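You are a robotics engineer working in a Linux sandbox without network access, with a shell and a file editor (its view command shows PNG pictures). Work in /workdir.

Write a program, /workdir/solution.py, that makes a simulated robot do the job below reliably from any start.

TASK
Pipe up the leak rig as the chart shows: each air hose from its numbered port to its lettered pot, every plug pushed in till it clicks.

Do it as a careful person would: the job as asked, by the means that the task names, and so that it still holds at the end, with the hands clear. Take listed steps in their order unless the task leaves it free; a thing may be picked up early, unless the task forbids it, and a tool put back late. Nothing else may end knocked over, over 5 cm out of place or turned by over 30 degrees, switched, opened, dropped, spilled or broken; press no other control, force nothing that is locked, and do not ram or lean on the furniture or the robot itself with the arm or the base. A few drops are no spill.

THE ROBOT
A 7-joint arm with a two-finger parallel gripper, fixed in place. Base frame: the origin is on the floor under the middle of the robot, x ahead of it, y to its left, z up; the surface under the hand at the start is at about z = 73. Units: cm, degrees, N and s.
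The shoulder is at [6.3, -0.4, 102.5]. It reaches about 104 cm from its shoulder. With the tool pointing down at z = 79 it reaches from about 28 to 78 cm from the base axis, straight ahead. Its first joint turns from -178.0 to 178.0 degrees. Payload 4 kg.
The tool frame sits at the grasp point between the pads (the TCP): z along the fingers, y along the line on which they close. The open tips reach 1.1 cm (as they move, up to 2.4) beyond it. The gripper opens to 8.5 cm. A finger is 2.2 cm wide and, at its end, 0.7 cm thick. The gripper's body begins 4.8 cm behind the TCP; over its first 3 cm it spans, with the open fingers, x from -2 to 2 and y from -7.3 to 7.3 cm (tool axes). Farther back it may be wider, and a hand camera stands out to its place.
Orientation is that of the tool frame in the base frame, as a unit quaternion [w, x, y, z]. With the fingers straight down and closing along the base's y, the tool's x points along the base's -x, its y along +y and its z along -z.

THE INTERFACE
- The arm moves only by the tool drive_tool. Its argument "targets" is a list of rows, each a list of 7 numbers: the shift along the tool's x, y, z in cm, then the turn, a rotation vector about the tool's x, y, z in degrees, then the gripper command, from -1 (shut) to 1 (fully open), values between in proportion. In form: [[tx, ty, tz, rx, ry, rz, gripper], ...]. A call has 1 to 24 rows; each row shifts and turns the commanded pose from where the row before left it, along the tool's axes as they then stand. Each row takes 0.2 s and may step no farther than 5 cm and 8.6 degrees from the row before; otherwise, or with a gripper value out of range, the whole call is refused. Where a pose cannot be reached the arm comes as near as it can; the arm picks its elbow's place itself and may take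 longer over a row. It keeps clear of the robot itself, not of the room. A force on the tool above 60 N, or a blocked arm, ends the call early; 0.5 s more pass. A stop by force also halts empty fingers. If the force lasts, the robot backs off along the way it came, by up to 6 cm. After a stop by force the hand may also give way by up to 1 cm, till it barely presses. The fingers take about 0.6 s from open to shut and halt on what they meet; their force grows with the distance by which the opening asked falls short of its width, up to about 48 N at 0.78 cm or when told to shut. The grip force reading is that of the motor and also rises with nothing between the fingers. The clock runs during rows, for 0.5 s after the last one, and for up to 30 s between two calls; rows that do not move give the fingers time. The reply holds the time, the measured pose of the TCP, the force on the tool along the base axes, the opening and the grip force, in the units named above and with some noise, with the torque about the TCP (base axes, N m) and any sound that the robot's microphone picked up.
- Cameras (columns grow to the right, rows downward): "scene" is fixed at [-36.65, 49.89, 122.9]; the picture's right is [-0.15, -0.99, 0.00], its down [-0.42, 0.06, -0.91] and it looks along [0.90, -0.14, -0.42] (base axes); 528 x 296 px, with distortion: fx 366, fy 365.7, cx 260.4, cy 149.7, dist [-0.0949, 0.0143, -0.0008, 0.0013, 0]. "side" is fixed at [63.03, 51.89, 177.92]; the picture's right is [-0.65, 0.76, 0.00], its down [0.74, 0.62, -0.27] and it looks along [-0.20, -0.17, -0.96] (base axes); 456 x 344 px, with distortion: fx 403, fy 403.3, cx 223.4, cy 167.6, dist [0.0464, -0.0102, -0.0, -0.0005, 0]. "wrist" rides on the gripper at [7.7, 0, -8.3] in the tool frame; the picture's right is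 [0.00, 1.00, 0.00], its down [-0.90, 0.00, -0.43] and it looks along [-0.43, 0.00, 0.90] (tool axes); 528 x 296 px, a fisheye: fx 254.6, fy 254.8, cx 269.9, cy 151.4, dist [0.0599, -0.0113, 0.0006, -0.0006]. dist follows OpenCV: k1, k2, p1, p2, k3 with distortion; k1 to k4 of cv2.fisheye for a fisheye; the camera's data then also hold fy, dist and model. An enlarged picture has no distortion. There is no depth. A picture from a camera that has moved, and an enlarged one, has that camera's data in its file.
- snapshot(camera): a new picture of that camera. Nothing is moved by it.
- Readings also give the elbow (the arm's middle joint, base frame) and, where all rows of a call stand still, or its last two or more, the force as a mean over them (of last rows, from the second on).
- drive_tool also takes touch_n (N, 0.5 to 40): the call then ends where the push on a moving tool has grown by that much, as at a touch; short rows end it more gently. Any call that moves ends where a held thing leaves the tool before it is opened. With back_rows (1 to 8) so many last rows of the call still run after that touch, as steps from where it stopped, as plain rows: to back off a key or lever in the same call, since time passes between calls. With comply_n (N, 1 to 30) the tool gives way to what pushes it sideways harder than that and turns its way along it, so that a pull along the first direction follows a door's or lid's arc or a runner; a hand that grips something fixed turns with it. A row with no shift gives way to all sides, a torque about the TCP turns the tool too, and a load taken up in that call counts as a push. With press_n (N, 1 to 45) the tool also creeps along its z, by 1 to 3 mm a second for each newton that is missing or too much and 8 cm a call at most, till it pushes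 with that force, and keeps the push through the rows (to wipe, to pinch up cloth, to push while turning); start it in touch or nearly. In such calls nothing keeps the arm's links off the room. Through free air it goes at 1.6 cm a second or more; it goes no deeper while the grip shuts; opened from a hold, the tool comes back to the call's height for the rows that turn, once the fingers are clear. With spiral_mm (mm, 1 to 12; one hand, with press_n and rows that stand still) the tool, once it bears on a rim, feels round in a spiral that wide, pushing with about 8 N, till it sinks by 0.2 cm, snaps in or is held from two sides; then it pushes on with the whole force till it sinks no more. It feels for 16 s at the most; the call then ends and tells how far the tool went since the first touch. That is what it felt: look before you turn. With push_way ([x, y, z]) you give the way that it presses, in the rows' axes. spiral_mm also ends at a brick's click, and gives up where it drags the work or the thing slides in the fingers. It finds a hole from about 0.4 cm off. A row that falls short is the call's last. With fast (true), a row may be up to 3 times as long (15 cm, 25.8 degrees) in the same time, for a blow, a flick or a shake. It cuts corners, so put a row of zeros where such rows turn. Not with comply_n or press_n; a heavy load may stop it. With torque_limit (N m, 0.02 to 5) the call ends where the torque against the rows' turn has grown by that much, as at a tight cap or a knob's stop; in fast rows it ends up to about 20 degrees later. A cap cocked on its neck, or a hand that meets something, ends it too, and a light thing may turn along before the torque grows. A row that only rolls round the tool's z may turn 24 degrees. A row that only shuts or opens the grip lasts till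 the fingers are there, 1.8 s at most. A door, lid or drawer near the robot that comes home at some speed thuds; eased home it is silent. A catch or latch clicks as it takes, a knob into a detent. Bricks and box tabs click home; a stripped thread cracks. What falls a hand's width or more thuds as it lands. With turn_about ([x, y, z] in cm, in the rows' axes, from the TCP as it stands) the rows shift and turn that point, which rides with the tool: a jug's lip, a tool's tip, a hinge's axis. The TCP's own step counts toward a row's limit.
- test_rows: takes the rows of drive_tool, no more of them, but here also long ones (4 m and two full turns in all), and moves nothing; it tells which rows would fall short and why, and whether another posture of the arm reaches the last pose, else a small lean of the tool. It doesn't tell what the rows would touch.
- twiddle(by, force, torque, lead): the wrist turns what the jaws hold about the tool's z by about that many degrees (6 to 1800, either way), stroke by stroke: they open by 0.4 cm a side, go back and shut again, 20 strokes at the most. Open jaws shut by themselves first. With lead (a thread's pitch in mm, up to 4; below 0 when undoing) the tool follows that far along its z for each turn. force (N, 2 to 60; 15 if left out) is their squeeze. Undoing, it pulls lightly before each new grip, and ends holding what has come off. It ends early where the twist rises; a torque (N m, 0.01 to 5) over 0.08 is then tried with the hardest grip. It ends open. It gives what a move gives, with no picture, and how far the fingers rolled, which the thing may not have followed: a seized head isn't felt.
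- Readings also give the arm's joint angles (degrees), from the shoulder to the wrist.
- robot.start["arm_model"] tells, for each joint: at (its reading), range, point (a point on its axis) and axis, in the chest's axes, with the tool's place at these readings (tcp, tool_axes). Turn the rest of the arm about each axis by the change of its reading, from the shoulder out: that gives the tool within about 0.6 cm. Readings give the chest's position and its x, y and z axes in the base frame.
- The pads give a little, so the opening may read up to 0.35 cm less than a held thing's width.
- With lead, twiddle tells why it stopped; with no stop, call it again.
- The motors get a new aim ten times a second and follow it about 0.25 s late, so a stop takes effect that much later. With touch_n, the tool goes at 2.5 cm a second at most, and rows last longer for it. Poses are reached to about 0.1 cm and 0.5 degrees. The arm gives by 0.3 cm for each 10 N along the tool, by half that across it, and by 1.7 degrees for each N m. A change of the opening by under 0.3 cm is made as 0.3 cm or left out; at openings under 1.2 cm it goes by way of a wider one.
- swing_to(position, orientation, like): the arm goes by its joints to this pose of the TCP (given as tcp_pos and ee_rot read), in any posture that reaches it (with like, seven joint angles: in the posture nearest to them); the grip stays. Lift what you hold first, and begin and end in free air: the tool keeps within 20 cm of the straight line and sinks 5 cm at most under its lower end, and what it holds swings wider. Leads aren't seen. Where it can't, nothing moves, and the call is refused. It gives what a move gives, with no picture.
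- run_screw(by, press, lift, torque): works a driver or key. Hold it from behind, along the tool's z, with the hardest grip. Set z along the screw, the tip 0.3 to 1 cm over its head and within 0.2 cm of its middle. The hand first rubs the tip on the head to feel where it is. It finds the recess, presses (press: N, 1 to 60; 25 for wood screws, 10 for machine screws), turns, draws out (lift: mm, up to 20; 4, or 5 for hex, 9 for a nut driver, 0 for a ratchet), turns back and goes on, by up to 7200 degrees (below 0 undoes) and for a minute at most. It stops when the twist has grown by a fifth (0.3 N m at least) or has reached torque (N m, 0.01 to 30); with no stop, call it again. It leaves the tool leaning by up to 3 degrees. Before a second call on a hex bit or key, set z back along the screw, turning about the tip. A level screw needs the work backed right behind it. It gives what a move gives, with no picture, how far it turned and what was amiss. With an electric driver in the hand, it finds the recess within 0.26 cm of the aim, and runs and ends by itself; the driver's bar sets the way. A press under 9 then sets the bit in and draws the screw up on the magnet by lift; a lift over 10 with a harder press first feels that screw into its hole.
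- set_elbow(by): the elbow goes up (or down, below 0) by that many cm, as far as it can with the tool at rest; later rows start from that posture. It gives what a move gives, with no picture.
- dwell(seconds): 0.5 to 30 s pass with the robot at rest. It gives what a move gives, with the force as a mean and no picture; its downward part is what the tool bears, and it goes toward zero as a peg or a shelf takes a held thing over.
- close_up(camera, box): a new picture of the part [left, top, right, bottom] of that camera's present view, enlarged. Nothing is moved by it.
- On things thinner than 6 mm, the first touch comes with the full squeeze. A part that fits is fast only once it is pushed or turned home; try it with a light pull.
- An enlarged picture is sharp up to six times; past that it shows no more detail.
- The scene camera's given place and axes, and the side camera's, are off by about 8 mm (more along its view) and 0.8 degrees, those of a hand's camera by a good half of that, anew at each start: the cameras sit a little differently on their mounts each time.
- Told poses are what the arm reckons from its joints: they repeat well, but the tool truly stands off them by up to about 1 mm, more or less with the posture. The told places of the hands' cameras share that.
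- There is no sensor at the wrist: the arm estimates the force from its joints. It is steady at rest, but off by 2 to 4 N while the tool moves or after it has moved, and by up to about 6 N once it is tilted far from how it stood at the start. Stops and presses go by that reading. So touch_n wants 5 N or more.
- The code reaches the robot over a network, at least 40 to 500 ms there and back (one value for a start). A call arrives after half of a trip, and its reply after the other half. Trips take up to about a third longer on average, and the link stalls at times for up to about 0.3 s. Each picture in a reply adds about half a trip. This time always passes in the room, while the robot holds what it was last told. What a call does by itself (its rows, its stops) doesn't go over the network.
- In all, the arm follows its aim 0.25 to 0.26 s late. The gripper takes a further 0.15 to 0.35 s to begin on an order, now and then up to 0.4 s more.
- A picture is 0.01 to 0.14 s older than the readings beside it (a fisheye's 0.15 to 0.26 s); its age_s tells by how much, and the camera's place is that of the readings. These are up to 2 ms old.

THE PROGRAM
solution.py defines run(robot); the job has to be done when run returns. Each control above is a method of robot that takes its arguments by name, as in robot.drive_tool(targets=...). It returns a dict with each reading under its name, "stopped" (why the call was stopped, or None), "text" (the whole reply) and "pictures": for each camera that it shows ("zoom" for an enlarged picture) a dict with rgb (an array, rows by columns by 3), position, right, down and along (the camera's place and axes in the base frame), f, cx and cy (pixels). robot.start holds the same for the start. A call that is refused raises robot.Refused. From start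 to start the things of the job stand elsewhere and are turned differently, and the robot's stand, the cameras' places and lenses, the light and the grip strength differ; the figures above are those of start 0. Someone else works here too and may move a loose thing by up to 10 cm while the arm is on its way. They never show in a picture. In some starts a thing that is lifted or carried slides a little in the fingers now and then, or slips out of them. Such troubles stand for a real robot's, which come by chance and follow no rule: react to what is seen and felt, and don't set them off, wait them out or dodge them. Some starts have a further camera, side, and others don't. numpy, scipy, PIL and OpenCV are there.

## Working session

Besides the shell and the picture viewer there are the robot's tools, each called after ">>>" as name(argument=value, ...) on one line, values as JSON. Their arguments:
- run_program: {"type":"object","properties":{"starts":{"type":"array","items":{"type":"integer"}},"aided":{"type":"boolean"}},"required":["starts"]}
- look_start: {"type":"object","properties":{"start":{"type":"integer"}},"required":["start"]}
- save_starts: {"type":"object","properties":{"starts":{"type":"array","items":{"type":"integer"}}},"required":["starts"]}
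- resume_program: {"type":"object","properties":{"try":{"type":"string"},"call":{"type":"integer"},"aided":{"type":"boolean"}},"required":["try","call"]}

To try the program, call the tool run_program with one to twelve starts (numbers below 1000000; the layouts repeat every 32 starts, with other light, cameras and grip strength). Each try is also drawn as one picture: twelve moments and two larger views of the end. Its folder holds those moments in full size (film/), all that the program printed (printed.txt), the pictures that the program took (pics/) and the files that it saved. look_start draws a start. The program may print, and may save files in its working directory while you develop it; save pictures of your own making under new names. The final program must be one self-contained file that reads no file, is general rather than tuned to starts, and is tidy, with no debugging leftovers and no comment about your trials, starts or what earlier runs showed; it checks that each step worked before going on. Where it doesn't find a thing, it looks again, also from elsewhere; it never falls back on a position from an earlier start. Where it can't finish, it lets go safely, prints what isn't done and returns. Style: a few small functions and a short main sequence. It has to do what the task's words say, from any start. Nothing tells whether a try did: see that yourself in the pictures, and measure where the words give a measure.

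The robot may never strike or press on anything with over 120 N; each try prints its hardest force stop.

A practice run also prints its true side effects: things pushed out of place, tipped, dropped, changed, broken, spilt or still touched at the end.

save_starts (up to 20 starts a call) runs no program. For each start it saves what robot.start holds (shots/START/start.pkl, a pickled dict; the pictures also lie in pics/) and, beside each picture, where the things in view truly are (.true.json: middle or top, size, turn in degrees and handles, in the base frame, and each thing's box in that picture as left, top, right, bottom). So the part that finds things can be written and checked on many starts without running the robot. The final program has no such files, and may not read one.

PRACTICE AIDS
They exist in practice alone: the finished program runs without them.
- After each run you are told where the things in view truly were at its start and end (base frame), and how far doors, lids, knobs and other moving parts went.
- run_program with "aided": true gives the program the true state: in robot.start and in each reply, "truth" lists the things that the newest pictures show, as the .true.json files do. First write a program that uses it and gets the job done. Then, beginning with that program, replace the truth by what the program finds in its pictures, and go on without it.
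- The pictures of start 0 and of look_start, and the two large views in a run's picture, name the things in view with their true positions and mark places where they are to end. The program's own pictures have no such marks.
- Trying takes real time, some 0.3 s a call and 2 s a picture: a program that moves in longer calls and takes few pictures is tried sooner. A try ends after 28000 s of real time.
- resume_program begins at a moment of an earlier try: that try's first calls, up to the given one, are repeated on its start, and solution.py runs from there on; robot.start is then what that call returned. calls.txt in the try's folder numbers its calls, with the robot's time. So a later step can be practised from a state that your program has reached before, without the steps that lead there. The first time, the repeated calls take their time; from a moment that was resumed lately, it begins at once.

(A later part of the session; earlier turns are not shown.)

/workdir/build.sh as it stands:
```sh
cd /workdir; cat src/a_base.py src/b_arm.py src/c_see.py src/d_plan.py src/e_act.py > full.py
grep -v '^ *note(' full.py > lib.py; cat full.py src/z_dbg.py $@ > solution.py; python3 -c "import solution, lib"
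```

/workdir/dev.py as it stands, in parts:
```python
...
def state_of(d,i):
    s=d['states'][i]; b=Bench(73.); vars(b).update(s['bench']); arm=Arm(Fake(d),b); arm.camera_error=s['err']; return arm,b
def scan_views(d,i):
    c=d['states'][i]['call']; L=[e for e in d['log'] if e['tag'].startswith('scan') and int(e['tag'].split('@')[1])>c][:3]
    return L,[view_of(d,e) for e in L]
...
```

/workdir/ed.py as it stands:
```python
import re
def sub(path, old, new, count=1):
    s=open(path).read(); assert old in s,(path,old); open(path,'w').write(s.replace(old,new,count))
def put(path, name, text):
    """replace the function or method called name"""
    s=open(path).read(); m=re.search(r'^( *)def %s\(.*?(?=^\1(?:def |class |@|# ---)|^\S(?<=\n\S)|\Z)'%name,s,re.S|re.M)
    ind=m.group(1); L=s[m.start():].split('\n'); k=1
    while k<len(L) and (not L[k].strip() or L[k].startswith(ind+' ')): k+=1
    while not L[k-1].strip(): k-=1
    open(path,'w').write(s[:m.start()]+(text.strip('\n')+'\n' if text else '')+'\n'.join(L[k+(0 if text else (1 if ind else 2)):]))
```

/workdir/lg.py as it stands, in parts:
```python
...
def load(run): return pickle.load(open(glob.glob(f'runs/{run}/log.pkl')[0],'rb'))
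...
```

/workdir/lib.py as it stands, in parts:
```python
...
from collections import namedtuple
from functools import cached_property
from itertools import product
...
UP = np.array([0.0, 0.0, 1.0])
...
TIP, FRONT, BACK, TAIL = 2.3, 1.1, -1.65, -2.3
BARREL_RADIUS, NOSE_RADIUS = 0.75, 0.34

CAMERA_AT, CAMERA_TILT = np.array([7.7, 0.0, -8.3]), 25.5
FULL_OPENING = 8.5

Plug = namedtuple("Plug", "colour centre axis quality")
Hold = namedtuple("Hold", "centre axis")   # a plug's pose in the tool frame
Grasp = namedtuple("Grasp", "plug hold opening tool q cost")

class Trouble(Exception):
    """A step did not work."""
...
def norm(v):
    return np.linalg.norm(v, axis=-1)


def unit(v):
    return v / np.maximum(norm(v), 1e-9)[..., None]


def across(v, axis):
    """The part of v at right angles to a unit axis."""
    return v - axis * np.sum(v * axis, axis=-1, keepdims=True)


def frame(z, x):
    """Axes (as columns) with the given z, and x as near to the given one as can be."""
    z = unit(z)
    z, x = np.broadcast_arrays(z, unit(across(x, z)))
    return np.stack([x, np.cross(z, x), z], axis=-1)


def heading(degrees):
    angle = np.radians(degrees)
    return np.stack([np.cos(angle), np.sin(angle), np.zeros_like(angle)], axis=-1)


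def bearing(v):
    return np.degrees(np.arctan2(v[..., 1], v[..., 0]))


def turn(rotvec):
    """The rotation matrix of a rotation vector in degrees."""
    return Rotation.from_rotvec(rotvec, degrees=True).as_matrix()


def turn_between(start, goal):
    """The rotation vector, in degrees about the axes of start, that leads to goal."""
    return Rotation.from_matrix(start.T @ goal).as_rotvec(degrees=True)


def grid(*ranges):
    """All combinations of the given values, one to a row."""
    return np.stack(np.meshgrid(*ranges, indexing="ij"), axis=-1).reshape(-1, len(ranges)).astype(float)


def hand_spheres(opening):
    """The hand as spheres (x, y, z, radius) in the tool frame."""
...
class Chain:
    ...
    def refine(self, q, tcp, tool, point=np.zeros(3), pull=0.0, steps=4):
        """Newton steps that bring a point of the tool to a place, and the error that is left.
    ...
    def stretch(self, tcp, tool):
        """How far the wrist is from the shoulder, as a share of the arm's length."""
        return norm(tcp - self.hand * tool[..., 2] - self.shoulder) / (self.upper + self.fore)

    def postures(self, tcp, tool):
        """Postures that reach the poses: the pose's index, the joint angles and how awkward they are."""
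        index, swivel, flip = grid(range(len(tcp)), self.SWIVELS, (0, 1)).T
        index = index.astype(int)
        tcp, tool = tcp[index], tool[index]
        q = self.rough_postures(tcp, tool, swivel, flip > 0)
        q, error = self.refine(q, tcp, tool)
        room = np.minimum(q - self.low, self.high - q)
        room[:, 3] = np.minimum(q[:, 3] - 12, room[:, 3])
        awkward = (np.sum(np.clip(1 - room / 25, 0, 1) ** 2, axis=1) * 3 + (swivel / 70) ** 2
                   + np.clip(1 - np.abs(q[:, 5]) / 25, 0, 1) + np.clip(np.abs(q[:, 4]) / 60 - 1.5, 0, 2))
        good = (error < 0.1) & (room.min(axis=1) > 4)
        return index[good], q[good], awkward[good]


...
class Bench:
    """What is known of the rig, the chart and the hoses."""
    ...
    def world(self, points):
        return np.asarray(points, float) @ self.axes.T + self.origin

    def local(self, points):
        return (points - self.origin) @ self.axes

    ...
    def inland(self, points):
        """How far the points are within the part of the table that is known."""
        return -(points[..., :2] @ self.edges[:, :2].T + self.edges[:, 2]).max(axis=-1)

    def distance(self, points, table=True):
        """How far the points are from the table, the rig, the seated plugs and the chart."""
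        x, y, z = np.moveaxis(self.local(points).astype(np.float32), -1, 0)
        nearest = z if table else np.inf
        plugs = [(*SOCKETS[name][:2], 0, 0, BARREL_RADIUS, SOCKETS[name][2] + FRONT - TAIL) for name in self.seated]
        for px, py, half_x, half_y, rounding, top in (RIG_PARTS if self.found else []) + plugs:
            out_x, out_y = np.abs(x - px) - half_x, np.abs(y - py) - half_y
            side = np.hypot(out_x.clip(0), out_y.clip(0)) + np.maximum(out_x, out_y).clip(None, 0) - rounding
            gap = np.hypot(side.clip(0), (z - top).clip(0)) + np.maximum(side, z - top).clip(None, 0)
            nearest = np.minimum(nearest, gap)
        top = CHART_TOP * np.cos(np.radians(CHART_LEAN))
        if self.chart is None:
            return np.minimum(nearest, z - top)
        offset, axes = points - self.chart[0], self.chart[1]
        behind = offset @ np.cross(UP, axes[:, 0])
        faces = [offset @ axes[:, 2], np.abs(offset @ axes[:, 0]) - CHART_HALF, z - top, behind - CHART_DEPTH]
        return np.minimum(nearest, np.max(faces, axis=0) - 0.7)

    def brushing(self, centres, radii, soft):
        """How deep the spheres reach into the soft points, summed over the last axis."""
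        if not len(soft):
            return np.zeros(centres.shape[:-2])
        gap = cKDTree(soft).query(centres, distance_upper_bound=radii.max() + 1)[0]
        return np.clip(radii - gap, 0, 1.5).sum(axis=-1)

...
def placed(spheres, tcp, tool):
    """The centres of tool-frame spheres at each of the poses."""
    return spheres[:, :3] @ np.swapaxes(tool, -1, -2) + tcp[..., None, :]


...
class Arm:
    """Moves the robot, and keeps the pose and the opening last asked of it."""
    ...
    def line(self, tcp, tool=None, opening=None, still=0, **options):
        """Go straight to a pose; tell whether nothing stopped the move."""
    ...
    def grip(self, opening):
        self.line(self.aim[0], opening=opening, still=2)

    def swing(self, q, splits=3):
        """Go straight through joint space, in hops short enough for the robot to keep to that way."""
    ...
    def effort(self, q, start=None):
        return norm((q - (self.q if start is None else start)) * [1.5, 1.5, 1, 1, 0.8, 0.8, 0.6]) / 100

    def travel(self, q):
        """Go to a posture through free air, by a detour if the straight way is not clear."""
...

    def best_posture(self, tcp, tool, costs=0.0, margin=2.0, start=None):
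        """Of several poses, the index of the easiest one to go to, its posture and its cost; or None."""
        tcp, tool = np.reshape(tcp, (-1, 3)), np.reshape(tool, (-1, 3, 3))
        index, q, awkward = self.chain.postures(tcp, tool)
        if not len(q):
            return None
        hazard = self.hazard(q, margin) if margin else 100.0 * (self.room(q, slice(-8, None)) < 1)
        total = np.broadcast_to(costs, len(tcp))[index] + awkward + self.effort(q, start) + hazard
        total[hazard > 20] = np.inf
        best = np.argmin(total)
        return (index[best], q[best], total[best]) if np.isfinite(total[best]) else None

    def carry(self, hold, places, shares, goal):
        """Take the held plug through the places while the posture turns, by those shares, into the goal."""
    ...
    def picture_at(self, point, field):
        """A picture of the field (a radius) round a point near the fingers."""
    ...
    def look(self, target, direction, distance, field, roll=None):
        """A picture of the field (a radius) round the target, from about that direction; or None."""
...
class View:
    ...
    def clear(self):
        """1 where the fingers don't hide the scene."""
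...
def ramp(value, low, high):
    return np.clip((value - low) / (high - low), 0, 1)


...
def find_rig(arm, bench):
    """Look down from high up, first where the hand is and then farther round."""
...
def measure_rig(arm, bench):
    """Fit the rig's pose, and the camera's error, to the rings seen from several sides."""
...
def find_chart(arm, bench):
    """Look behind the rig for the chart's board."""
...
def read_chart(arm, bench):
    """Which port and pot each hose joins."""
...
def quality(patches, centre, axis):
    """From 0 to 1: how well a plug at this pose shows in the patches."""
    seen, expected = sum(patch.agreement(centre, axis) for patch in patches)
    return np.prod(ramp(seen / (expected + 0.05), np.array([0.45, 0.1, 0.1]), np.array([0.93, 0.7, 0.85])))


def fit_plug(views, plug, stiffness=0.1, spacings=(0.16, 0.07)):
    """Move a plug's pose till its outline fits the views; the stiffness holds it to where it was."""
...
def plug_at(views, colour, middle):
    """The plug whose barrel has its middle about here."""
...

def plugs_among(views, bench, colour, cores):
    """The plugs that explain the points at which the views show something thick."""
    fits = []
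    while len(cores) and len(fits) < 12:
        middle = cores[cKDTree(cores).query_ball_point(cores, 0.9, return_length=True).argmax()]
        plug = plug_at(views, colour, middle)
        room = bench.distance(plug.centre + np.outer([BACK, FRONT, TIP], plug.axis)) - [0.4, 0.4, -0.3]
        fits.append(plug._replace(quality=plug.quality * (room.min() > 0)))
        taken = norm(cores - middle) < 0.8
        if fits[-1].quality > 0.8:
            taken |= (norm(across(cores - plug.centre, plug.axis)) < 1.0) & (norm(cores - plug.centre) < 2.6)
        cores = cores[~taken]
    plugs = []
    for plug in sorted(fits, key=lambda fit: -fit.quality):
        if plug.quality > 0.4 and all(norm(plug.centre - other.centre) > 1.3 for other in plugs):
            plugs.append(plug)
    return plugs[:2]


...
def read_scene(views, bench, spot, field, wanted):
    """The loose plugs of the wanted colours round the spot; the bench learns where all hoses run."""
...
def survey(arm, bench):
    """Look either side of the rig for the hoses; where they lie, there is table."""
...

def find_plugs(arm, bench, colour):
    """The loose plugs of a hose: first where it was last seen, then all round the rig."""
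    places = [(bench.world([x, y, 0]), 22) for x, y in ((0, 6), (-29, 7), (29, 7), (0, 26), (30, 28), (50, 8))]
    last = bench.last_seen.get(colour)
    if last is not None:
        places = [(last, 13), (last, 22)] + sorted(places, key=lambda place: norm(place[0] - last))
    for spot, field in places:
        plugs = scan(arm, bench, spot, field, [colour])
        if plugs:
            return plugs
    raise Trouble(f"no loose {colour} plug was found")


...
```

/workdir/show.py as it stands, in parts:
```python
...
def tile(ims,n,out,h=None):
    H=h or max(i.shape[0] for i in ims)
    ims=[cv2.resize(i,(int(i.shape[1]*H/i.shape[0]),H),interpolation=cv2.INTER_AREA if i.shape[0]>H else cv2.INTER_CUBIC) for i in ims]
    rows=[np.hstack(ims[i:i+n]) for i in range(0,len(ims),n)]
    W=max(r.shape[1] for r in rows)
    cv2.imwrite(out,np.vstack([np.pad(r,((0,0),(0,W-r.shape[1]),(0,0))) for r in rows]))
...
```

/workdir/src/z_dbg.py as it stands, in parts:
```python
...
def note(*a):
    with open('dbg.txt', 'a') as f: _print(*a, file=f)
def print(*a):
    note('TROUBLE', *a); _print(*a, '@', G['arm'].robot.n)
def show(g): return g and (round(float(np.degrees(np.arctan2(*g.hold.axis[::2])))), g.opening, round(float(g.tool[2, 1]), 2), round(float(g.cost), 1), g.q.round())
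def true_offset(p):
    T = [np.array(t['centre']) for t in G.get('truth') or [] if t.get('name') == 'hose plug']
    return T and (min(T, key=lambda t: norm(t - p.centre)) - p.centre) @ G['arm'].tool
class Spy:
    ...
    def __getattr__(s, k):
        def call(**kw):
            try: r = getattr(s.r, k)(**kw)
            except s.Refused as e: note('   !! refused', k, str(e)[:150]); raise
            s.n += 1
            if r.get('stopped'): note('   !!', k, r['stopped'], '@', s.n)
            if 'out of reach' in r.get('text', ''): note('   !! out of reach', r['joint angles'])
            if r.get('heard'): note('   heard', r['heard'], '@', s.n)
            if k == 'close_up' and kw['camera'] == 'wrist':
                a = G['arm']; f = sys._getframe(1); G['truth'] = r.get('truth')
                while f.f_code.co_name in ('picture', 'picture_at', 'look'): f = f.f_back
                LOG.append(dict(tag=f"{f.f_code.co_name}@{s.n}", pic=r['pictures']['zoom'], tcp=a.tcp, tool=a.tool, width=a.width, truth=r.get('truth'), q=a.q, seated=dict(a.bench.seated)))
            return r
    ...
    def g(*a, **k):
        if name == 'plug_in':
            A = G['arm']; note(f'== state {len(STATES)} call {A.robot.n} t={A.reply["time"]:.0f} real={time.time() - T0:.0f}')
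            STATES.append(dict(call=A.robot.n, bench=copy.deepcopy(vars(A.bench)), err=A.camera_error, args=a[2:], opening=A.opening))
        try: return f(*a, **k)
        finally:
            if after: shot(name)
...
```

```bash
cd /workdir && mkdir -p old && cp -r src old/src_018 && cat > e1.py <<'E'
from ed import *
A,B,C='src/a_base.py','src/b_arm.py','src/c_see.py'
sub(A,'Grasp = namedtuple("Grasp", "plug hold opening tool q cost")','''Grasp = namedtuple("Grasp", "plug hold opening out tool q cost")
Insertion = namedtuple("Insertion", "lean q cost")''')
sub(A,'''    def postures(self, tcp, tool):''','''    def within_reach(self, tcp, tool):
        """The place nearest to this one for which the arm need not be quite straight."""
        reach = tcp - self.hand * tool[..., 2] - self.shoulder
        return tcp - reach * max(0, 1 - 0.975 / self.stretch(tcp, tool))

    def postures(self, tcp, tool):''')
sub(A,'''        plugs = [(*SOCKETS[name][:2], 0, 0, BARREL_RADIUS, SOCKETS[name][2] + FRONT - TAIL) for name in self.seated]
''','''        plugs = [(*SOCKETS[name][:2], 0, 0, BARREL_RADIUS, SOCKETS[name][2] + SEATED_HEIGHT) for name in self.seated]
''')
sub(A,'''BARREL_RADIUS, NOSE_RADIUS = 0.75, 0.34
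''','''BARREL_RADIUS, NOSE_RADIUS = 0.75, 0.34
SEATED_HEIGHT = 4.4   # over its socket, with the stiff foot of its hose
''')
sub(A,'''FULL_OPENING = 8.5
''','''FULL_OPENING = 8.5
FINGER_CORNERS = np.array([[-1.1, 0, 2.35], [1.1, 0, 2.35]])   # when shut on a plug
''')
sub(B,'''    def best_posture(self, tcp, tool, costs=0.0, margin=2.0, start=None):''','''    def best_posture(self, tcp, tool, costs=0.0, margin=2.0):''')
sub(B,'self.effort(q, start) + hazard','self.effort(q) + hazard')
put(C,'plugs_among','''
def can_be(bench, plug):
    """Whether a plug could be there: clear of solid things, or standing in a free socket."""
    tip = plug.centre + TIP * plug.axis
    standing = plug.axis[2] < -0.9 and any(norm(tip - bench.socket(name) + 0.6 * UP) < 0.9
                                           for name in SOCKETS if name not in bench.seated)
    return standing or np.all(bench.distance(plug.centre + np.outer([BACK, FRONT, TIP], plug.axis)) > [0.4, 0.4, -0.3])


def plugs_among(views, bench, colour, cores):
    """The plugs that explain the points at which the views show something thick."""
    fits = []
    while len(cores) and len(fits) < 12:
        middle = cores[cKDTree(cores).query_ball_point(cores, 0.9, return_length=True).argmax()]
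        plug = plug_at(views, colour, middle)
        fits.append(plug._replace(quality=plug.quality * can_be(bench, plug)))
        taken = norm(cores - middle) < 0.8
        if fits[-1].quality > 0.8:
            taken |= (norm(across(cores - plug.centre, plug.axis)) < 1.0) & (norm(cores - plug.centre) < 2.6)
        cores = cores[~taken]
    plugs = []
    for plug in sorted(fits, key=lambda fit: -fit.quality):
        if plug.quality > 0.4 and all(norm(plug.centre - other.centre) > 1.3 for other in plugs):
            plugs.append(plug)
    return plugs[:2]
''')
put(C,'scan','''
def views_of(arm, spot, field, swivel=0):
    """Three pictures of the field (a radius) round a spot, from different sides; or none."""
    away, views = bearing(spot - arm.chain.shoulder) + swivel, []
    if arm.opening < FULL_OPENING:
        arm.grip(FULL_OPENING)
    for angle, tilt in ((0, 0.55), (105, 0.35), (-105, 0.35), (60, 0.7), (-60, 0.7)):
        view = arm.look(spot, heading(away + angle) * tilt - UP, max(28, 1.8 * field), field)
        views += [view] if view else []
        if len(views) == 3:
            return views
    return []


def scan(arm, bench, spot, field, wanted, swivel=0):
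    """Look at a spot and return the loose plugs of the wanted colours."""
    views = views_of(arm, spot, field, swivel)
    plugs = read_scene(views, bench, spot, field, wanted) if views else []
    bench.last_seen.update({plug.colour: plug.centre for plug in reversed(plugs)})
    return plugs
''')
put(C,'find_plugs','''
def find_plugs(arm, bench, colour, anchor):
    """The loose plugs of a hose: first where it was last seen, then all round the rig."""
    last = bench.last_seen.get(colour, bench.origin)
    middle = (2 * last + bench.socket(anchor)) / 3 + 2 * UP if anchor else last
    around = bench.world([(0, 6, 2), (-29, 7, 0), (29, 7, 0), (0, 26, 0), (30, 28, 0), (-30, 28, 0), (50, 8, 0)])
    places = [(middle, 18 if anchor else 13, 0), (middle, 22, 50)]
    for spot, field, swivel in places + [(spot, 20, -30) for spot in around[np.argsort(norm(around - last))]]:
        plugs = scan(arm, bench, spot, field, [colour], swivel)
        if plugs:
            return plugs
    raise Trouble(f"no loose {colour} plug was found")


def sits_home(views, bench, socket):
    """Whether the views show the plug standing right down on this socket."""
    home = Plug(bench.seated[socket], bench.socket(socket) + FRONT * UP, -UP, 0)
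    seen = fit_plug(views, home, stiffness=1.0)
    note("  home", socket, (seen.centre - home.centre) @ bench.axes, seen.axis @ bench.axes, seen.quality.round(2))
    return seen.quality > 0.05 and norm(seen.centre - home.centre) < 0.3


def inspect_rig(arm, bench):
    """See how the hoses now run over the rig, and strike off any plug that is not home in two looks."""
    spot = bench.world([0, 6.5, 9])
    views = views_of(arm, spot, 19)
    for socket in [name for name in bench.seated if not (views and sits_home(views, bench, name))]:
        closer = views_of(arm, bench.socket(socket) + 2 * UP, 8, swivel=40)
        if closer and not sits_home(closer, bench, socket):
            print(f"the plug is not home in socket {socket}")
            bench.last_seen[bench.seated.pop(socket)] = bench.socket(socket)
    if views:
        read_scene(views, bench, spot, 19, [])
''')
E
python3 e1.py
cat > src/d_plan.py <<'E'


# ---------------------------------------------------------------- planning

def hold_at(slant, depth=0.6, proud=True):
    """A plug at a slant to the fingers, its axis that deep inside their corner.

    It is held by its middle, or with the barrel's front proud of the fingers so that it can be pushed home."""
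    sine, cosine = np.sin(np.radians(slant)), np.cos(np.radians(slant))
    axis, back = np.array([sine, 0, cosine]), np.array([cosine, 0, -sine])
    along = (FINGER_CORNERS @ axis).max() + 0.4 - FRONT if proud else 1.4 * cosine - (FRONT + BACK) / 2
    return Hold(axis * along + back * ((FINGER_CORNERS @ back).min() + depth + 0.1), axis)


def lead(hold):
    """How far the plug's tip is ahead of the fingers."""
    return hold.centre @ hold.axis + TIP - (FINGER_CORNERS @ hold.axis).max()


def tool_holding(hold, axis, side):
    """The tool's axes when the held plug points along the axis and the hand leans to that side of it."""
    return frame(axis, side) @ frame(hold.axis, -UP).T


def way_up(tool):
    """As near to straight up as the fingers can go without brushing what is between them."""
    return unit(across(UP, tool[..., 1]))


def hand_room(bench, tcp, tool, opening):
    """For hand poses: the room from solid things, and a cost for coming near them with the hand's body."""
    spheres = hand_spheres(opening)
    gaps = bench.distance(placed(spheres, tcp, tool)) - spheres[:, 3]
    return gaps.min(axis=-1), 2 * np.clip(1.2 - gaps[..., spheres[:, 2] < -3].min(axis=-1), 0, None)


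def hand_brushing(bench, tcp, tool, opening, soft):
    spheres = hand_spheres(opening)
    return bench.brushing(placed(spheres, tcp, tool), spheres[:, 3] + 0.3, soft)


def best_insertion(arm, bench, hold, socket, far_end, whim):
    """The side to which the hand leans over a socket and the posture a little above it; or None."""
    leans, hose_way = heading(np.arange(0, 360, 10)), unit((far_end - bench.socket(socket)) * [1, 1, 0])
    tool = tool_holding(hold, -UP, leans)
    tcp = bench.socket(socket) + UP * max(FRONT, TIP - lead(hold)) - tool @ hold.centre
    room, tight = hand_room(bench, tcp + 0.3 * UP, tool, 2.6)
    brushed = hand_brushing(bench, tcp + np.outer([0, 2, 5], UP)[:, None], tool, 2.6, bench.soft()).mean(axis=0)
    costs = tight + 1.2 * brushed + 2 * np.clip(leans @ hose_way + 0.3, 0, None) ** 2 + 0.5 * leans @ whim
    best = arm.best_posture(tcp + 4 * UP, tool, np.where(room > 0, costs, np.inf), margin=None)
    return Insertion(leans[best[0]], *best[1:]) if best and lead(hold) > 0.8 else None


def inserting_holds(arm, bench, socket, far_end, whim):
    """The slanted holds with which a plug can be put into the socket, and their costs."""
    insertions = {slant: best_insertion(arm, bench, hold_at(slant), socket, far_end, whim)
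                  for slant in (20, 28, 35, 42, 50, 58, 66)}
    costs = {slant: insertion.cost for slant, insertion in insertions.items() if insertion}
    return [(hold_at(slant, depth), cost - min(costs.values()) + abs(slant - 38) / 15 + 1 - depth)
            for slant, cost in costs.items() for depth in (0.6, 1.0)]


def moving_holds():
    """The holds with which a plug can be carried, with the camera on either side, and their costs."""
    return [(Hold(*(np.array(hold_at(slant, depth, proud=False)) * [side, side, 1])), abs(slant - 90) / 40 + 1 - depth)
            for slant, depth, side in product((60, 75, 90, 105, 120, 135), (0.3, 0.6), (1, -1))]


def grasps_of(bench, plug, hold, opening):
    """The ways to come to a plug for this hold: directions out, tool axes, TCPs and costs."""
    rolls = np.array([0, 7, -7, 14, -14, *range(22, 345, 15)])
    sides = turn(np.outer(rolls, plug.axis)) @ unit(across(UP + 0.01 * bench.axes[:, 0], plug.axis))
    tool = tool_holding(hold, plug.axis, sides)
    tcp = plug.centre - tool @ hold.centre
    good = (tool[:, 2, 2] < -0.3) & (np.abs(tool[:, 2, 1]) < 0.75) & (hand_room(bench, tcp, tool, opening)[0] > 0.04)
    outs = np.vstack([way_up(tool[good]), sides[good], -tool[good, :, 2]])
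    tool, tcp = np.tile(tool[good], (3, 1, 1)), np.tile(tcp[good], (3, 1))
    path = tcp + np.array([0, 0.7, 2, 4, 6])[:, None, None] * outs
    room, tight = hand_room(bench, path, tool, opening)
    own, others = bench.hoses.get(plug.colour, np.empty((0, 3))), bench.soft(without=plug.colour)
    own = own[(norm(across(own - plug.centre, plug.axis)) > 1.25) | (np.abs((own - plug.centre) @ plug.axis + 0.5) > 3.2)]
    brushed = sum(weight * hand_brushing(bench, path, tool, opening, soft) for weight, soft in ((5, own), (2, others)))
    pinched = bench.brushing(placed(hand_spheres(1.3)[:15], tcp, tool), np.full(15, 0.5), np.vstack([own, others]))
    costs = brushed.mean(axis=0) + tight[0] + 2 * (pinched + np.abs(tool[:, 2, 1])) + 1 - outs[:, 2]
    return zip(*(values[room.min(axis=0) > 0.04] for values in (outs, tool, tcp, costs)))


def best_grasp(arm, bench, plugs, holds, whim):
    """The best way to take one of the plugs with one of the holds, or None."""
    options = []
    for plug, (hold, hold_cost), opening in product(plugs, holds, (3.4, 2.6, 2.0)):
        extra = hold_cost + (3.4 - opening) ** 2 / 2 + 2 * (1 - plug.quality)
        options += [(plug, hold, opening, out, tool, tcp, cost + extra + tool[:, 2] @ whim)
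                    for out, tool, tcp, cost in grasps_of(bench, plug, hold, opening)
                    if arm.chain.stretch(np.array([tcp, tcp + 3 * out]), tool).max() < 0.985]
    options = sorted(options, key=lambda option: option[-1])[:400]
    best = options and arm.best_posture(*(np.array([option[i] for option in options]) for i in (5, 4, 6)), margin=None)
    return Grasp(*options[best[0]][:5], *best[1:]) if best else None


def crowding(bench, points, colour):
    """A cost for laying a hose along these points: near other hoses, solid things or the table's edge."""
    soft = bench.soft(without=colour)
    hoses = cKDTree(soft).query(points)[0] if len(soft) else np.inf
    return (np.clip(5 - hoses, 0, None) + np.clip(6 - bench.distance(points, table=False), 0, None)
            + 2 * np.clip(2 - bench.inland(points), 0, None)).mean(axis=-1)


def awkward_to_take(arm, bench, spots, axes, hold=hold_at(42)):
    """A cost for holding plugs that lie at these spots."""
    tool = tool_holding(hold, axes, UP)
    tcp = spots - tool @ hold.centre
    room = hand_room(bench, tcp + 0.3 * UP, tool, 3.4)[0]
    return 36 * np.clip(np.abs(arm.chain.stretch(tcp, tool) - 0.65) - 0.16, 0, None) + 6 * (room < 0.2)


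def trailing_spot(arm, bench, colour, socket, whim):
    """Where the far plug of a hose in this socket is to lie, and which way it points there."""
    axes, anchor = heading(np.arange(0, 360, 7.5)), bench.socket(socket)
    foot = np.append(anchor[:2], bench.origin[2] + BARREL_RADIUS)
    corridor = foot + axes[:, None] * np.array([17, 20, 22, 24, 27])[:, None]
    overhead = anchor + axes[:, None] * np.array([4, 7, 10, 13])[:, None] + np.outer([6, 6, 4, 1], UP)
    costs = (crowding(bench, corridor, colour) + awkward_to_take(arm, bench, foot + 22 * axes, axes) + axes @ whim
             + 0.3 * bench.brushing(overhead, np.full(4, 3.0), bench.soft(without=colour)))
    return foot + 22 * axes[costs.argmin()], axes[costs.argmin()]


def staging_spots(arm, bench, colour, hold, whim):
    """Places and directions for laying a loose hose out within easy reach, best first, with their costs."""
    choice = grid(np.arange(-45, 46, 3), np.arange(-6, 25, 3), np.arange(0, 360, 20))
    spots, axes = bench.world(np.insert(choice[:, :2], 2, BARREL_RADIUS, axis=1)), heading(choice[:, 2])
    free = (bench.inland(spots) > 0) & (bench.distance(spots, table=False) > 4)
    spots, axes = spots[free], axes[free]
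    corridor = spots[:, None] + axes[:, None] * np.array([2, 0, 0, -2, -5, -9, -13, -17])[:, None]
    costs = (crowding(bench, corridor, colour) + awkward_to_take(arm, bench, spots, axes)
             + norm(spots - arm.tcp) / 60 + 0.3 * axes @ whim)
    order = np.argsort(costs + np.clip(awkward_to_take(arm, bench, spots, axes, hold) - 3, 0, None))[:60]
    return spots[order], axes[order], costs[order]


def hose_order(routes):
    """Hoses that keep to the middle come first; each starts at its outer end, so that the other trails clear."""
    def outward(name):
        return abs(SOCKETS[name][0]), name.isalpha()
    ends = {colour: sorted(pair, key=outward, reverse=True) for colour, pair in routes.items()}
    return sorted(ends.items(), key=lambda item: (outward(item[1][0])[0], outward(routes[item[0]][1])[0]))
E
cat > src/e_act.py <<'E'


# ---------------------------------------------------------------- handling

def look_at_plug(arm, plug):
    """A plug near the fingers as the camera shows it now, allowing for it to have slid or turned."""
    view = arm.picture_at(plug.centre, 4.0)
    fits = [fit_plug([view], plug, 1.0, (0.3, 0.12, 0.06))]
    if fits[0].quality < 0.7:
        starts = [plug._replace(centre=plug.centre + shift * plug.axis, axis=turn(angle * arm.tool[:, 1]) @ plug.axis)
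                  for shift, angle in ((1.2, 0), (-1.2, 0), (0, 25), (0, -25))]
        fits += [fit for fit in (fit_plug([view], start, 1.0, (0.3, 0.12, 0.06)) for start in starts)
                 if fit.quality > fits[0].quality + 0.25]
    seen = max(fits, key=lambda fit: fit.quality)
    note("  look", (seen.centre - plug.centre) @ arm.tool, (seen.axis - plug.axis) @ arm.tool, seen.quality.round(2), len(fits), true_offset(seen))
    return seen


def close_in(arm, bench, grasp, plug, by_way_of):
    """Bring the open fingers round the plug, from that far out."""
    tool = tool_holding(grasp.hold, plug.axis, -grasp.tool[:, 2])
    tcp = plug.centre - tool @ grasp.hold.centre
    tcp = tcp + UP * np.clip(0.02 - hand_room(bench, tcp, tool, grasp.opening)[0], 0, 0.3)
    if by_way_of:
        arm.line(tcp + by_way_of * grasp.out, tool, grasp.opening, still=2, touch_n=12)
    arm.line(tcp, tool, touch_n=9)
    note("  short", (arm.tcp - tcp) @ tool, arm.force)
    if norm(arm.tcp - tcp) > 0.6:
        raise Trouble("the fingers met something before they were round the plug")


def pick(arm, bench, grasp):
    """Take the plug, following it by eye as the hand comes near, and lift it a little."""
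    tcp, out = grasp.plug.centre - grasp.tool @ grasp.hold.centre, grasp.out
    places = tcp + 4 * out + np.outer([7, 0], unit(out + UP))
    far, near = arm.chain.refine(np.tile(grasp.q, (2, 1)), places, grasp.tool, pull=0.02, steps=12)[0]
    arm.grip(3.6)
    arm.travel(far)
    arm.swing(near)
    plug = look_at_plug(arm, grasp.plug)
    if plug.quality < 0.25 or norm(plug.centre - grasp.plug.centre) > 1.2:
        raise Trouble("the plug is no longer where it was seen")
    close_in(arm, bench, grasp, plug, 2.5)
    for _ in range(2):
        seen = look_at_plug(arm, plug)
        if seen.quality < 0.4 or norm((seen.centre - plug.centre) @ arm.tool * [1, 0.4, 1]) < 0.3:
            break
        plug = seen
        close_in(arm, bench, grasp, plug, 0)
    arm.grip(0)
    if abs(arm.width - 2 * BARREL_RADIUS) > 0.25:
        raise Trouble(f"the fingers closed to {arm.width} cm, which is not the plug alone")
    hold = hold_of(arm, plug)
    bench.hoses.pop(plug.colour, None)
    arm.line(arm.chain.within_reach(arm.tcp + 4 * way_up(arm.tool), arm.tool), arm.tool)
    arm.trail = [arm.q]
    return look_at_hold(arm, plug.colour, hold)


def hold_of(arm, plug):
    """A gripped plug's pose in the tool frame; the pads keep it midway between them."""
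    return Hold((plug.centre - arm.tcp) @ arm.tool * [1, 0, 1], unit(plug.axis @ arm.tool * [1, 0, 1]))


def look_at_hold(arm, colour, hold):
    """The plug's pose in the fingers now; the less plainly it shows, the more the last one counts."""
    seen = look_at_plug(arm, Plug(colour, arm.tcp + arm.tool @ hold.centre, arm.tool @ hold.axis, 0))
    if arm.width < BARREL_RADIUS:
        raise Trouble("the plug slipped out of the fingers")
    centre, axis = hold + ramp(seen.quality, 0.1, 0.7) * (np.array(hold_of(arm, seen)) - hold)
    return Hold(centre, unit(axis))


def hang_and_trail(arm, bench, hold, landing, target, goal):
    """Lift a loose hose clear, land its far plug, and draw it out from there to the target."""
    start = arm.tcp + arm.tool @ hold.centre
    crossing = bench.seated and bench.local(start)[0] * bench.local(landing)[0] < 0
    level = bench.origin[2] + (41 if crossing else 29)
    inward = 5 * unit((bench.origin - start) * [1, 1, 0])
    places = [start + 9 * UP, [*(start + inward)[:2], level], [*(start + landing)[:2] / 2, level],
              [*landing[:2], level], landing + 22 * UP, (landing + target) / 2 + 13 * UP, target]
    arm.carry(hold, np.array(places), (0, 0.25, 0.65, 1, 1, 1, 1), goal)


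def arch_over(arm, hold, anchor, target, goal):
    """Take the plug of a hose that is fast at the anchor over to the target, within the hose's reach."""
    start = arm.tcp + arm.tool @ hold.centre
    places = [anchor + (end - anchor) * [share, share, 0] + rise * UP
              for end, share, rise in ((start, 0.8, 7), (start, 0.45, 16), (target, 0.45, 18), (target, 0.9, 11))]
    arm.carry(hold, np.array([*places, target]), (0.1, 0.45, 0.85, 1, 1), goal)


def let_go(arm, opening=3.0):
    """Take the load off, open the fingers, and draw the hand back and up."""
    arm.trail = []
    arm.line(arm.tcp, arm.tool)
    arm.grip(max(opening, arm.opening))
    for back, up in ((3, 1.5), (2, 8)):
        if not arm.line(arm.chain.within_reach(arm.tcp - back * arm.tool[:, 2] + up * UP, arm.tool), touch_n=12):
            arm.line(arm.chain.within_reach(arm.tcp - 6 * arm.tool[:, 2], arm.tool), touch_n=12)


def put_back(arm):
    """After a step that failed: take a plug that is still held back the way it came, set it down and let go."""
    if arm.trail and arm.width > BARREL_RADIUS:
        arm.line(arm.tcp + 2 * UP, arm.tool, touch_n=20)
        with suppress(Trouble):
            for posture in reversed(arm.trail):
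                arm.swing(posture)
        arm.line(arm.tcp - UP * max(0, arm.room(arm.q[None])[0]), touch_n=8)
    let_go(arm)


def lay_down(arm, bench, colour, hold, anchor, whim):
    """Lay the held plug on the table where it can be taken at a slant."""
    if anchor:
        spot, axis = trailing_spot(arm, bench, colour, anchor, whim)
        axes = heading(bearing(axis) + np.arange(-60, 61, 15))
        spots, costs = np.tile(spot, (len(axes), 1)), 4 * (1 - axes @ axis) - axes @ whim
    else:
        spots, axes, costs = staging_spots(arm, bench, colour, hold, whim)
    tool = tool_holding(hold, axes, UP)
    tcp = spots - tool @ hold.centre
    room = hand_room(bench, tcp + 1.5 * UP, tool, 2.6)[0]
    best = arm.best_posture(tcp + 4 * UP, tool, np.where(room > 0, 3 * costs, np.inf), margin=None)
    if best is None:
        raise Trouble("there is no place to lay the plug down")
    i, goal, _ = best
    note("  lay at", bench.local(spots[i]), axes[i] @ bench.axes, costs[i], goal)
    if anchor:
        arch_over(arm, hold, bench.socket(anchor), spots[i] + 4 * UP, goal)
    else:
        hang_and_trail(arm, bench, hold, spots[i] - 17 * axes[i], spots[i] + 4 * UP, goal)
    arm.line(tcp[i] + UP * max(0, 1.6 - room[i]), tool[i], touch_n=8)
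    bench.last_seen[colour] = spots[i]
    let_go(arm, 2.6)


def push(arm, bench, hold, socket, tool, limit):
    """Push straight down, giving way sideways; tell whether it clicked and whether the nose went in."""
    arm.line(arm.aim[0], still=2)
    at_rest, arm.heard, touch, entered = arm.force, "", None, False
    for _ in range(30):
        force = arm.force - at_rest
        depth = (bench.socket(socket) - arm.tcp - arm.tool @ (hold.centre + TIP * hold.axis))[2]
        note("   ", depth.round(2), force.round(1), arm.heard, arm.width)
        touch = depth if touch is None and force[2] > 2.5 else touch
        entered = depth > 0.55 or (touch is not None and depth > touch + 0.09)
        if "snap" in arm.heard or force[2] > limit or depth > 1.8 or (force[2] > 12 and not entered):
            break
        step = 0.04 * force * [1, 1, 0] - UP * (0.2 if force[2] < 12 else 0.3)
        if not arm.line(arm.aim[0] + step, arm.aim[1] @ turn(turn_between(arm.tool, tool)), still=2):
            break
    return "snap" in arm.heard, entered


def push_on_shoulder(arm, bench, hold, socket, tool):
    """Push a plug that stands in its socket home from behind, with the fingertips either side of its tail."""
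    behind = Hold(np.array([0.9, 0, 2.2]) - BACK * hold.axis, hold.axis)
    home = bench.socket(socket) + FRONT * UP - tool @ behind.centre
    arm.line(arm.tcp, arm.tool)
    arm.grip(2.6)
    arm.line(home + 1.1 * UP, tool, touch_n=12)
    arm.grip(1.0)
    if "snap" in arm.heard or push(arm, bench, behind, socket, tool, 52)[0]:
        return True
    arm.line(arm.tcp, arm.tool)
    arm.grip(2.6)
    arm.line(bench.socket(socket) + (FRONT + 0.4) * UP - tool @ hold.centre, tool, touch_n=12)
    arm.grip(0)
    return False


def seat(arm, bench, colour, hold, socket, lean):
    """Feel the plug's nose into the socket and push it in till it clicks."""
    hold = look_at_hold(arm, colour, hold)
    tool = tool_holding(hold, -UP, lean)
    touching = bench.socket(socket) - tool @ (hold.centre + TIP * hold.axis)
    if lead(hold) < 0.7 or hand_room(bench, touching - 0.5 * UP, tool, 1.5)[0] < 0:
        raise Trouble("the plug has slid too far in the fingers")
    for radius, angle in ((0, 0), *product((0.28, 0.55), (180, 0, 120, -60, -120, 60))):
        arm.line(touching + radius * heading(bearing(lean) + angle) + 0.6 * UP, tool, touch_n=15)
        arm.line(arm.aim[0] - 0.4 * UP)
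        clicked, entered = push(arm, bench, hold, socket, tool, 43)
        if clicked or entered or arm.width < BARREL_RADIUS:
            break
        arm.line(arm.tcp + 0.6 * UP, tool)
    if not (clicked or entered and push_on_shoulder(arm, bench, hold, socket, tool)):
        raise Trouble(f"the plug did not click into socket {socket}")
    bench.seated[socket] = colour
    let_go(arm)


def plug_in(arm, bench, colour, socket, anchor, whim):
    """One go at putting a loose plug of this hose into the socket; it may only bring the plug within reach."""
    plugs = find_plugs(arm, bench, colour, anchor)
    far_end = bench.socket(anchor) if anchor else trailing_spot(arm, bench, colour, socket, whim)[0]
    grasp = best_grasp(arm, bench, plugs, inserting_holds(arm, bench, socket, far_end, whim), whim)
    note(colour, socket, [(bench.local(p.centre), p.axis @ bench.axes, p.quality.round(2)) for p in plugs], show(grasp))
    fetch = best_grasp(arm, bench, plugs, moving_holds(), whim) if not grasp or grasp.cost > 11 else None
    if fetch and (not grasp or fetch.cost + 9 < grasp.cost):
        note("  fetch", show(fetch))
        return lay_down(arm, bench, colour, pick(arm, bench, fetch), anchor, whim)
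    if not grasp:
        raise Trouble(f"the {colour} plug can't be reached")
    hold = pick(arm, bench, grasp)
    insertion = best_insertion(arm, bench, hold, socket, far_end, whim)
    if not insertion:
        return lay_down(arm, bench, colour, hold, anchor, whim)
    note("  lean", insertion.lean @ bench.axes, "far end", bench.local(far_end), insertion.q.round(), insertion.cost.round(1))
    target = bench.socket(socket) + UP * (FRONT + 4)
    if anchor:
        arch_over(arm, hold, far_end, target, insertion.q)
    else:
        hang_and_trail(arm, bench, hold, far_end, target, insertion.q)
        bench.last_seen[colour] = far_end
    return seat(arm, bench, colour, hold, socket, insertion.lean)


def connect(arm, bench, colour, sockets, goes):
    """Plug in both ends of a hose; the more goes fail, the more a changing whim sways the choices."""
    for socket, other in (sockets, sockets[::-1]):
        for go in goes:
            if socket in bench.seated:
                break
            whim = heading(137.0 * go) * np.clip(go - 1, 0, 3)
            try:
                plug_in(arm, bench, colour, socket, other if other in bench.seated else None, whim)
            except (Trouble, arm.robot.Refused) as trouble:
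                print(f"{colour} hose, socket {socket}: {trouble}")
                put_back(arm)
    inspect_rig(arm, bench)


def look_round(arm, bench):
    """Find the rig, the chart and the hoses, and return the chart's routes."""
    find_rig(arm, bench)
    find_chart(arm, bench)
    measure_rig(arm, bench)
    routes = read_chart(arm, bench)
    survey(arm, bench)
    return routes


def run(robot):
    bench = Bench(table=73.0)
    arm = Arm(robot, bench)
    try:
        hoses = hose_order(look_round(arm, bench))
        for goes, (colour, sockets) in product((range(8), range(8, 12), range(12, 15)), hoses):
            if not all(socket in bench.seated for socket in sockets):
                connect(arm, bench, colour, sockets, goes)
    except (Trouble, robot.Refused) as trouble:
        print(f"stopped: {trouble}")
        put_back(arm)
    missing = [socket for socket in SOCKETS if socket not in bench.seated]
    print(f"not done: no plug is home in {', '.join(missing)}" if missing else "all ten plugs are home")
E
sed -i 's/^from functools import cached_property/from contextlib import suppress\nfrom functools import cached_property/' src/a_base.py
python3 - <<'E'
from ed import *
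sub('src/z_dbg.py',"g.opening, round(float(g.tool[2, 1]), 2),","g.opening, round(float(g.tool[2, 1]), 2), (g.out @ g.tool)[::2].round(1), round(float(g.out[2]), 1),")
sub('src/z_dbg.py',"while f.f_code.co_name in ('picture', 'picture_at', 'look')","while f.f_code.co_name in ('picture', 'picture_at', 'look', 'look_at_plug', 'views_of')")
E
sh build.sh; cat > tplan.py <<'E'
from dev import *
import lib
def show(g): return g and (round(float(np.degrees(np.arctan2(*g.hold.axis[::2])))), g.opening, round(float(g.tool[2, 1]), 2), (g.out @ g.tool)[::2].round(1), round(float(g.out[2]), 1), round(float(g.cost), 1), g.q.round())
d=load(sys.argv[1])
for st in map(int,sys.argv[2:]):
    arm,b=state_of(d,st); col,s,anchor=d['states'][st]['args'][:3]; L,V=scan_views(d,st); arm.q=L[-1]['q']
    spot=b.last_seen[col]; t=time.time()
    P=read_scene(V,b,spot,18,[col]); t1=time.time(); w=np.zeros(3)
    far=b.socket(anchor) if anchor else trailing_spot(arm,b,col,s,w)[0]
    H=inserting_holds(arm,b,s,far,w); g=best_grasp(arm,b,P,H,w); t2=time.time()
    print(st,col,s,[(b.local(p.centre),p.axis@b.axes) for p in P],[(round(np.degrees(np.arctan2(*h.axis[::2]))),round(c,1)) for h,c in H[::2]])
    print('    ',show(g),'| fetch',show(best_grasp(arm,b,P,moving_holds(),w)),round(t1-t,1),round(t2-t1,1))
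E
python3 tplan.py 018_start0 0 1 2 3 4 5 7 8 9 10 12 13 15 2>&1 | sed 's/array(//g; s/\])/]/g; s/np.float64//g' | cut -c1-260;  python3 tplan.py 018_start5 1 2 3 4 5 2>&1 | sed 's/array(//g; s/\])/]/g; s/np.float64//g' | cut -c1-260
```

```text
0 yellow D [([20.42,  2.16,  0.78], [-0.97, -0.22,  0.  ]), ([21.42, -2.1 ,  0.75], [-0.97, -0.22, -0.  ])] [(20, (1.8)), (28, (1.2)), (35, (0.7)), (42, (0.8)), (50, (1.2)), (58, (1.7)), (66, (2.3))]
     (50, 3.4, 0.0, [ 0.6, -0.8], 1.0, 3.1, [  3.,  76., -15.,  40., -11.,  94., 140.]) | fetch (-90, 3.4, -0.0, [ 0., -1.], 1.0, 1.1, [ 21.,  51.,  -0.,  86.,  -0.,  43., -53.]) 1.4 0.5
1 yellow 2 [([23.31, 10.44,  0.96], [ 0.77, -0.59, -0.22])] [(20, (1.6)), (28, (1.1)), (35, (0.8)), (42, (0.9)), (50, (1.5)), (58, (2.1)), (66, (2.8))]
     (50, 3.4, -0.11, [ 0.5, -0.9], 1.0, 3.1, [  37.,   73.,    0.,   37.,   27.,   80., -130.]) | fetch (-90, 3.4, -0.01, [ 0.2, -1. ], 1.0, 0.7, [ 12.,  65., -17.,  56.,   3.,  58.,  77.]) 0.9 0.5
2 yellow 2 [([16.48, 20.13,  2.11], [ 0.43, -0.01, -0.9 ])] [(20, (1.6)), (28, (1.1)), (35, (0.7)), (42, (0.8)), (50, (1.4)), (58, (2.0)), (66, (2.6))]
     (42, 3.4, -0.16, [-0.3, -0.9], 1.0, 2.5, [ 24.,  67.,  -0.,  46., -21.,  60., -79.]) | fetch (-75, 3.4, 0.26, [ 0.8, -0.6], 1.0, 3.2, [ 18.,  73.,  16.,  61.,  97., -68., -36.]) 0.7 1.0
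3 yellow 2 [([15.72, 16.3 ,  2.44], [ 0.89,  0.01, -0.46])] [(20, (1.6)), (28, (1.1)), (35, (0.7)), (42, (0.8)), (50, (1.5)), (58, (2.1)), (66, (2.8))]
     (66, 2.6, -0.0, [-0.1, -1. ], 1.0, 4.0, [ 31.,  71.,   0.,  33.,  -4.,  77., -74.]) | fetch (-60, 3.4, 0.0, [-0., -1.], 1.0, 1.9, [ 33.,  69.,   0.,  37.,   2.,  73., 102.]) 0.6 0.4
4 yellow 2 [([18.41, 16.21,  1.09], [ 0.93, -0.08, -0.37])] [(20, (1.6)), (28, (1.1)), (35, (0.6)), (42, (0.7)), (50, (1.3)), (58, (1.8)), (66, (2.5))]
     (66, 3.4, 0.0, [ 0.4, -0.9], 0.9, 7.2, [ 31.,  71.,   0.,  35.,   2.,  74., -82.]) | fetch (90, 3.4, -0.11, [-0.4, -0.9], 1.0, 2.2, [ 20.,  72.,   0.,  38., -24.,  72., -63.]) 0.6 0.6
5 black 5 [([-22.53,  13.36,   0.65], [1.  , 0.  , 0.01]), ([-22.53,  17.76,   0.68], [1.  , 0.  , 0.01])] [(20, (1.6)), (28, (1.1)), (35, (0.6)), (42, (0.9)), (50, (1.5)), (58, (2.4)), (66, (3.0))]
     None | fetch (-90, 2.6, 0.0, [-0., -1.], 1.0, 1.8, [65., 70., -0., 40.,  1., 71., 71.]) 1.1 0.5
7 black C [([20.96, 11.62,  0.76], [ 0.97,  0.23, -0.08])] [(20, (1.6)), (28, (1.1)), (35, (0.7)), (42, (0.9)), (50, (1.5)), (58, (2.1)), (66, (2.7))]
     (66, 3.4, -0.0, [ 0.3, -0.9], 1.0, 3.9, [ 44.,  60.,  17.,  68.,   4.,  46., -70.]) | fetch (-75, 3.4, 0.0, [-0.2, -1. ], 1.0, 1.5, [ 31.,  61.,  -0.,  60.,  11.,  54., 111.]) 0.5 0.4
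8 red 1 [([-20.51,   0.54,   0.72], [ 0.98, -0.2 , -0.  ]), ([-21.4 ,  -3.76,   0.71], [ 0.98, -0.2 , -0.  ])] [(20, (1.6)), (28, (1.2)), (35, (0.8)), (42, (1.0)), (50, (1.7)), (58, (2.3)), (66, (2.9))]
     (42, 3.4, 0.0, [ 0.7, -0.7], 1.0, 3.2, [  90.,   80.,   15.,   36.,   15.,  102., -140.]) | fetch (-90, 3.4, -0.0, [ 0., -1.], 1.0, 1.0, [69., 49., -0., 89., -0., 42., 55.]) 0.8 0.6
9 red B [([-25.17,  13.6 ,   0.98], [-0.23,  0.94, -0.24])] [(20, (1.6)), (28, (1.5)), (35, (1.6)), (42, (1.7)), (50, (2.4)), (58, (3.3)), (66, (3.9))]
     (28, 3.4, -0.01, [ 0.7, -0.7], 1.0, 2.0, [ 70.,  57.,  -0., 104., -16., -30.,   6.]) | fetch (75, 3.4, -0.01, [ 0., -1.], 1.0, 1.4, [66., 69., -0., 40., -0., 69., -7.]) 0.5 1.0
10 green A [([-23.81,   5.57,   0.73], [ 1.  ,  0.08, -0.  ]), ([-24.27,   9.89,   0.74], [ 0.99,  0.11, -0.  ])] [(20, (1.6)), (28, (1.1)), (35, (1.1)), (42, (1.6)), (50, (3.1)), (58, (3.9)), (66, (4.9))]
     (50, 3.4, -0.0, [ 0.6, -0.8], 1.0, 5.2, [  87.,   81.,   15.,   27.,   18.,   95., -124.]) | fetch (-90, 3.4, 0.0, [ 0., -1.], 1.0, 1.1, [67., 65., -0., 52., -0., 64., 75.]) 0.7 0.6
12 green 3 [([-30.  ,  16.5 ,   0.75], [-0.77,  0.63, -0.02])] [(20, (1.6)), (28, (1.1)), (35, (0.7)), (42, (0.9)), (50, (1.7)), (58, (2.3)), (66, (3.1))]
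     (35, 3.4, -0.01, [ 0.8, -0.6], 1.0, 2.0, [ 55.,  63.,  -0.,  89.,  64., -36., -32.]) | fetch (75, 3.4, -0.01, [ 0.2, -1. ], 1.0, 1.5, [66., 68., -0., 46., -9., 55., 34.]) 0.7 0.4
13 blue E [([24.06, 19.87,  0.69], [-0.95, -0.3 , -0.01]), ([25.42, 15.68,  0.68], [-0.95, -0.31, -0.  ])] [(20, (1.6)), (28, (1.1)), (35, (1.0)), (42, (1.3)), (50, (2.1)), (58, (2.9)), (66, (3.6))]
     None | fetch (-105, 3.4, -0.0, [ 0.3, -1. ], 1.0, 1.2, [ 30.,  67.,  -0.,  48.,  15.,  57., -64.]) 1.0 0.6
15 blue 4 [([29.84, 12.91,  0.76], [ 0.82,  0.57, -0.01])] [(20, (1.6)), (28, (1.1)), (35, (0.7)), (42, (1.2)), (50, (2.3)), (58, (3.1)), (66, (3.7))]
     (35, 3.4, -0.01, [ 0.8, -0.6], 1.0, 1.9, [ 36.,  62.,   0.,  94., -65., -40.,  26.]) | fetch (75, 3.4, -0.01, [ 0.2, -1. ], 1.0, 1.1, [ 24.,  62.,  -0.,  59.,  11.,  47., -41.]) 0.9 0.4
1 yellow 2 [([25.81, 11.13,  1.16], [ 0.78, -0.51, -0.37])] [(20, (1.6)), (28, (1.2)), (35, (0.8)), (42, (0.9)), (50, (1.5)), (58, (2.1)), (66, (2.7))]
     (35, 3.4, -0.22, [ 0.5, -0.8], 1.0, 2.8, [  43.,   74.,    0.,   40.,   34.,   80., -140.]) | fetch (-90, 3.4, -0.01, [ 0.4, -0.9], 1.0, 1.9, [ 10.,  65., -17.,  59.,  -8.,  56.,  89.]) 0.8 0.7
2 yellow 2 [([25.11, 10.76,  1.04], [ 0.8 , -0.54, -0.27])] [(20, (1.6)), (28, (1.1)), (35, (0.7)), (42, (0.8)), (50, (1.4)), (58, (2.0)), (66, (2.6))]
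     (42, 2.6, -0.11, [ 0.5, -0.8], 1.0, 3.1, [  42.,   76.,    0.,   33.,   30.,   86., -131.]) | fetch (90, 3.4, 0.01, [ 0., -1.], 1.0, 3.0, [ 20.,  62.,  -0.,  60., -18.,  57., -89.]) 0.6 0.5
3 yellow 2 [([17.76, 13.04,  1.15], [ 0.68, -0.63, -0.38])] [(20, (1.6)), (28, (1.1)), (35, (0.7)), (42, (0.8)), (50, (1.4)), (58, (2.0)), (66, (2.6))]
     (66, 2.6, 0.12, [ 0.4, -0.9], 0.9, 7.4, [  33.,   71.,   -0.,   35.,   -2.,   81., -118.]) | fetch (-75, 3.4, -0.12, [ 0.1, -1. ], 1.0, 2.9, [ 29.,  67.,  -0.,  46., -10.,  71.,  69.]) 0.9 0.3
4 yellow 2 [([17.2 ,  9.94,  1.42], [ 0.53, -0.68, -0.51])] [(20, (1.6)), (28, (1.1)), (35, (0.7)), (42, (0.8)), (50, (1.3)), (58, (1.8)), (66, (2.4))]
     (66, 2.0, 0.34, [-0.2, -1. ], 0.9, 9.5, [  26.,   75.,    0.,   30.,  -15.,   91., -111.]) | fetch (-75, 2.0, -0.34, [ 0.3, -1. ], 0.9, 7.3, [ 22.,  71.,   0.,  42., -23.,  82.,  76.]) 0.4 0.3
5 yellow 2 [([17.16,  9.95,  1.38], [ 0.53, -0.67, -0.52])] [(20, (1.6)), (28, (1.1)), (35, (0.7)), (42, (0.8)), (50, (1.4)), (58, (2.0)), (66, (2.7))]
     (66, 2.0, 0.34, [-0.2, -1. ], 0.9, 12.3, [  26.,   74.,    0.,   31.,  -16.,   90., -110.]) | fetch (-60, 2.6, -0.34, [-0.5, -0.9], 0.8, 4.3, [ 28.,  77.,   0.,  23., -11.,  96.,  68.]) 0.9 0.3
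```

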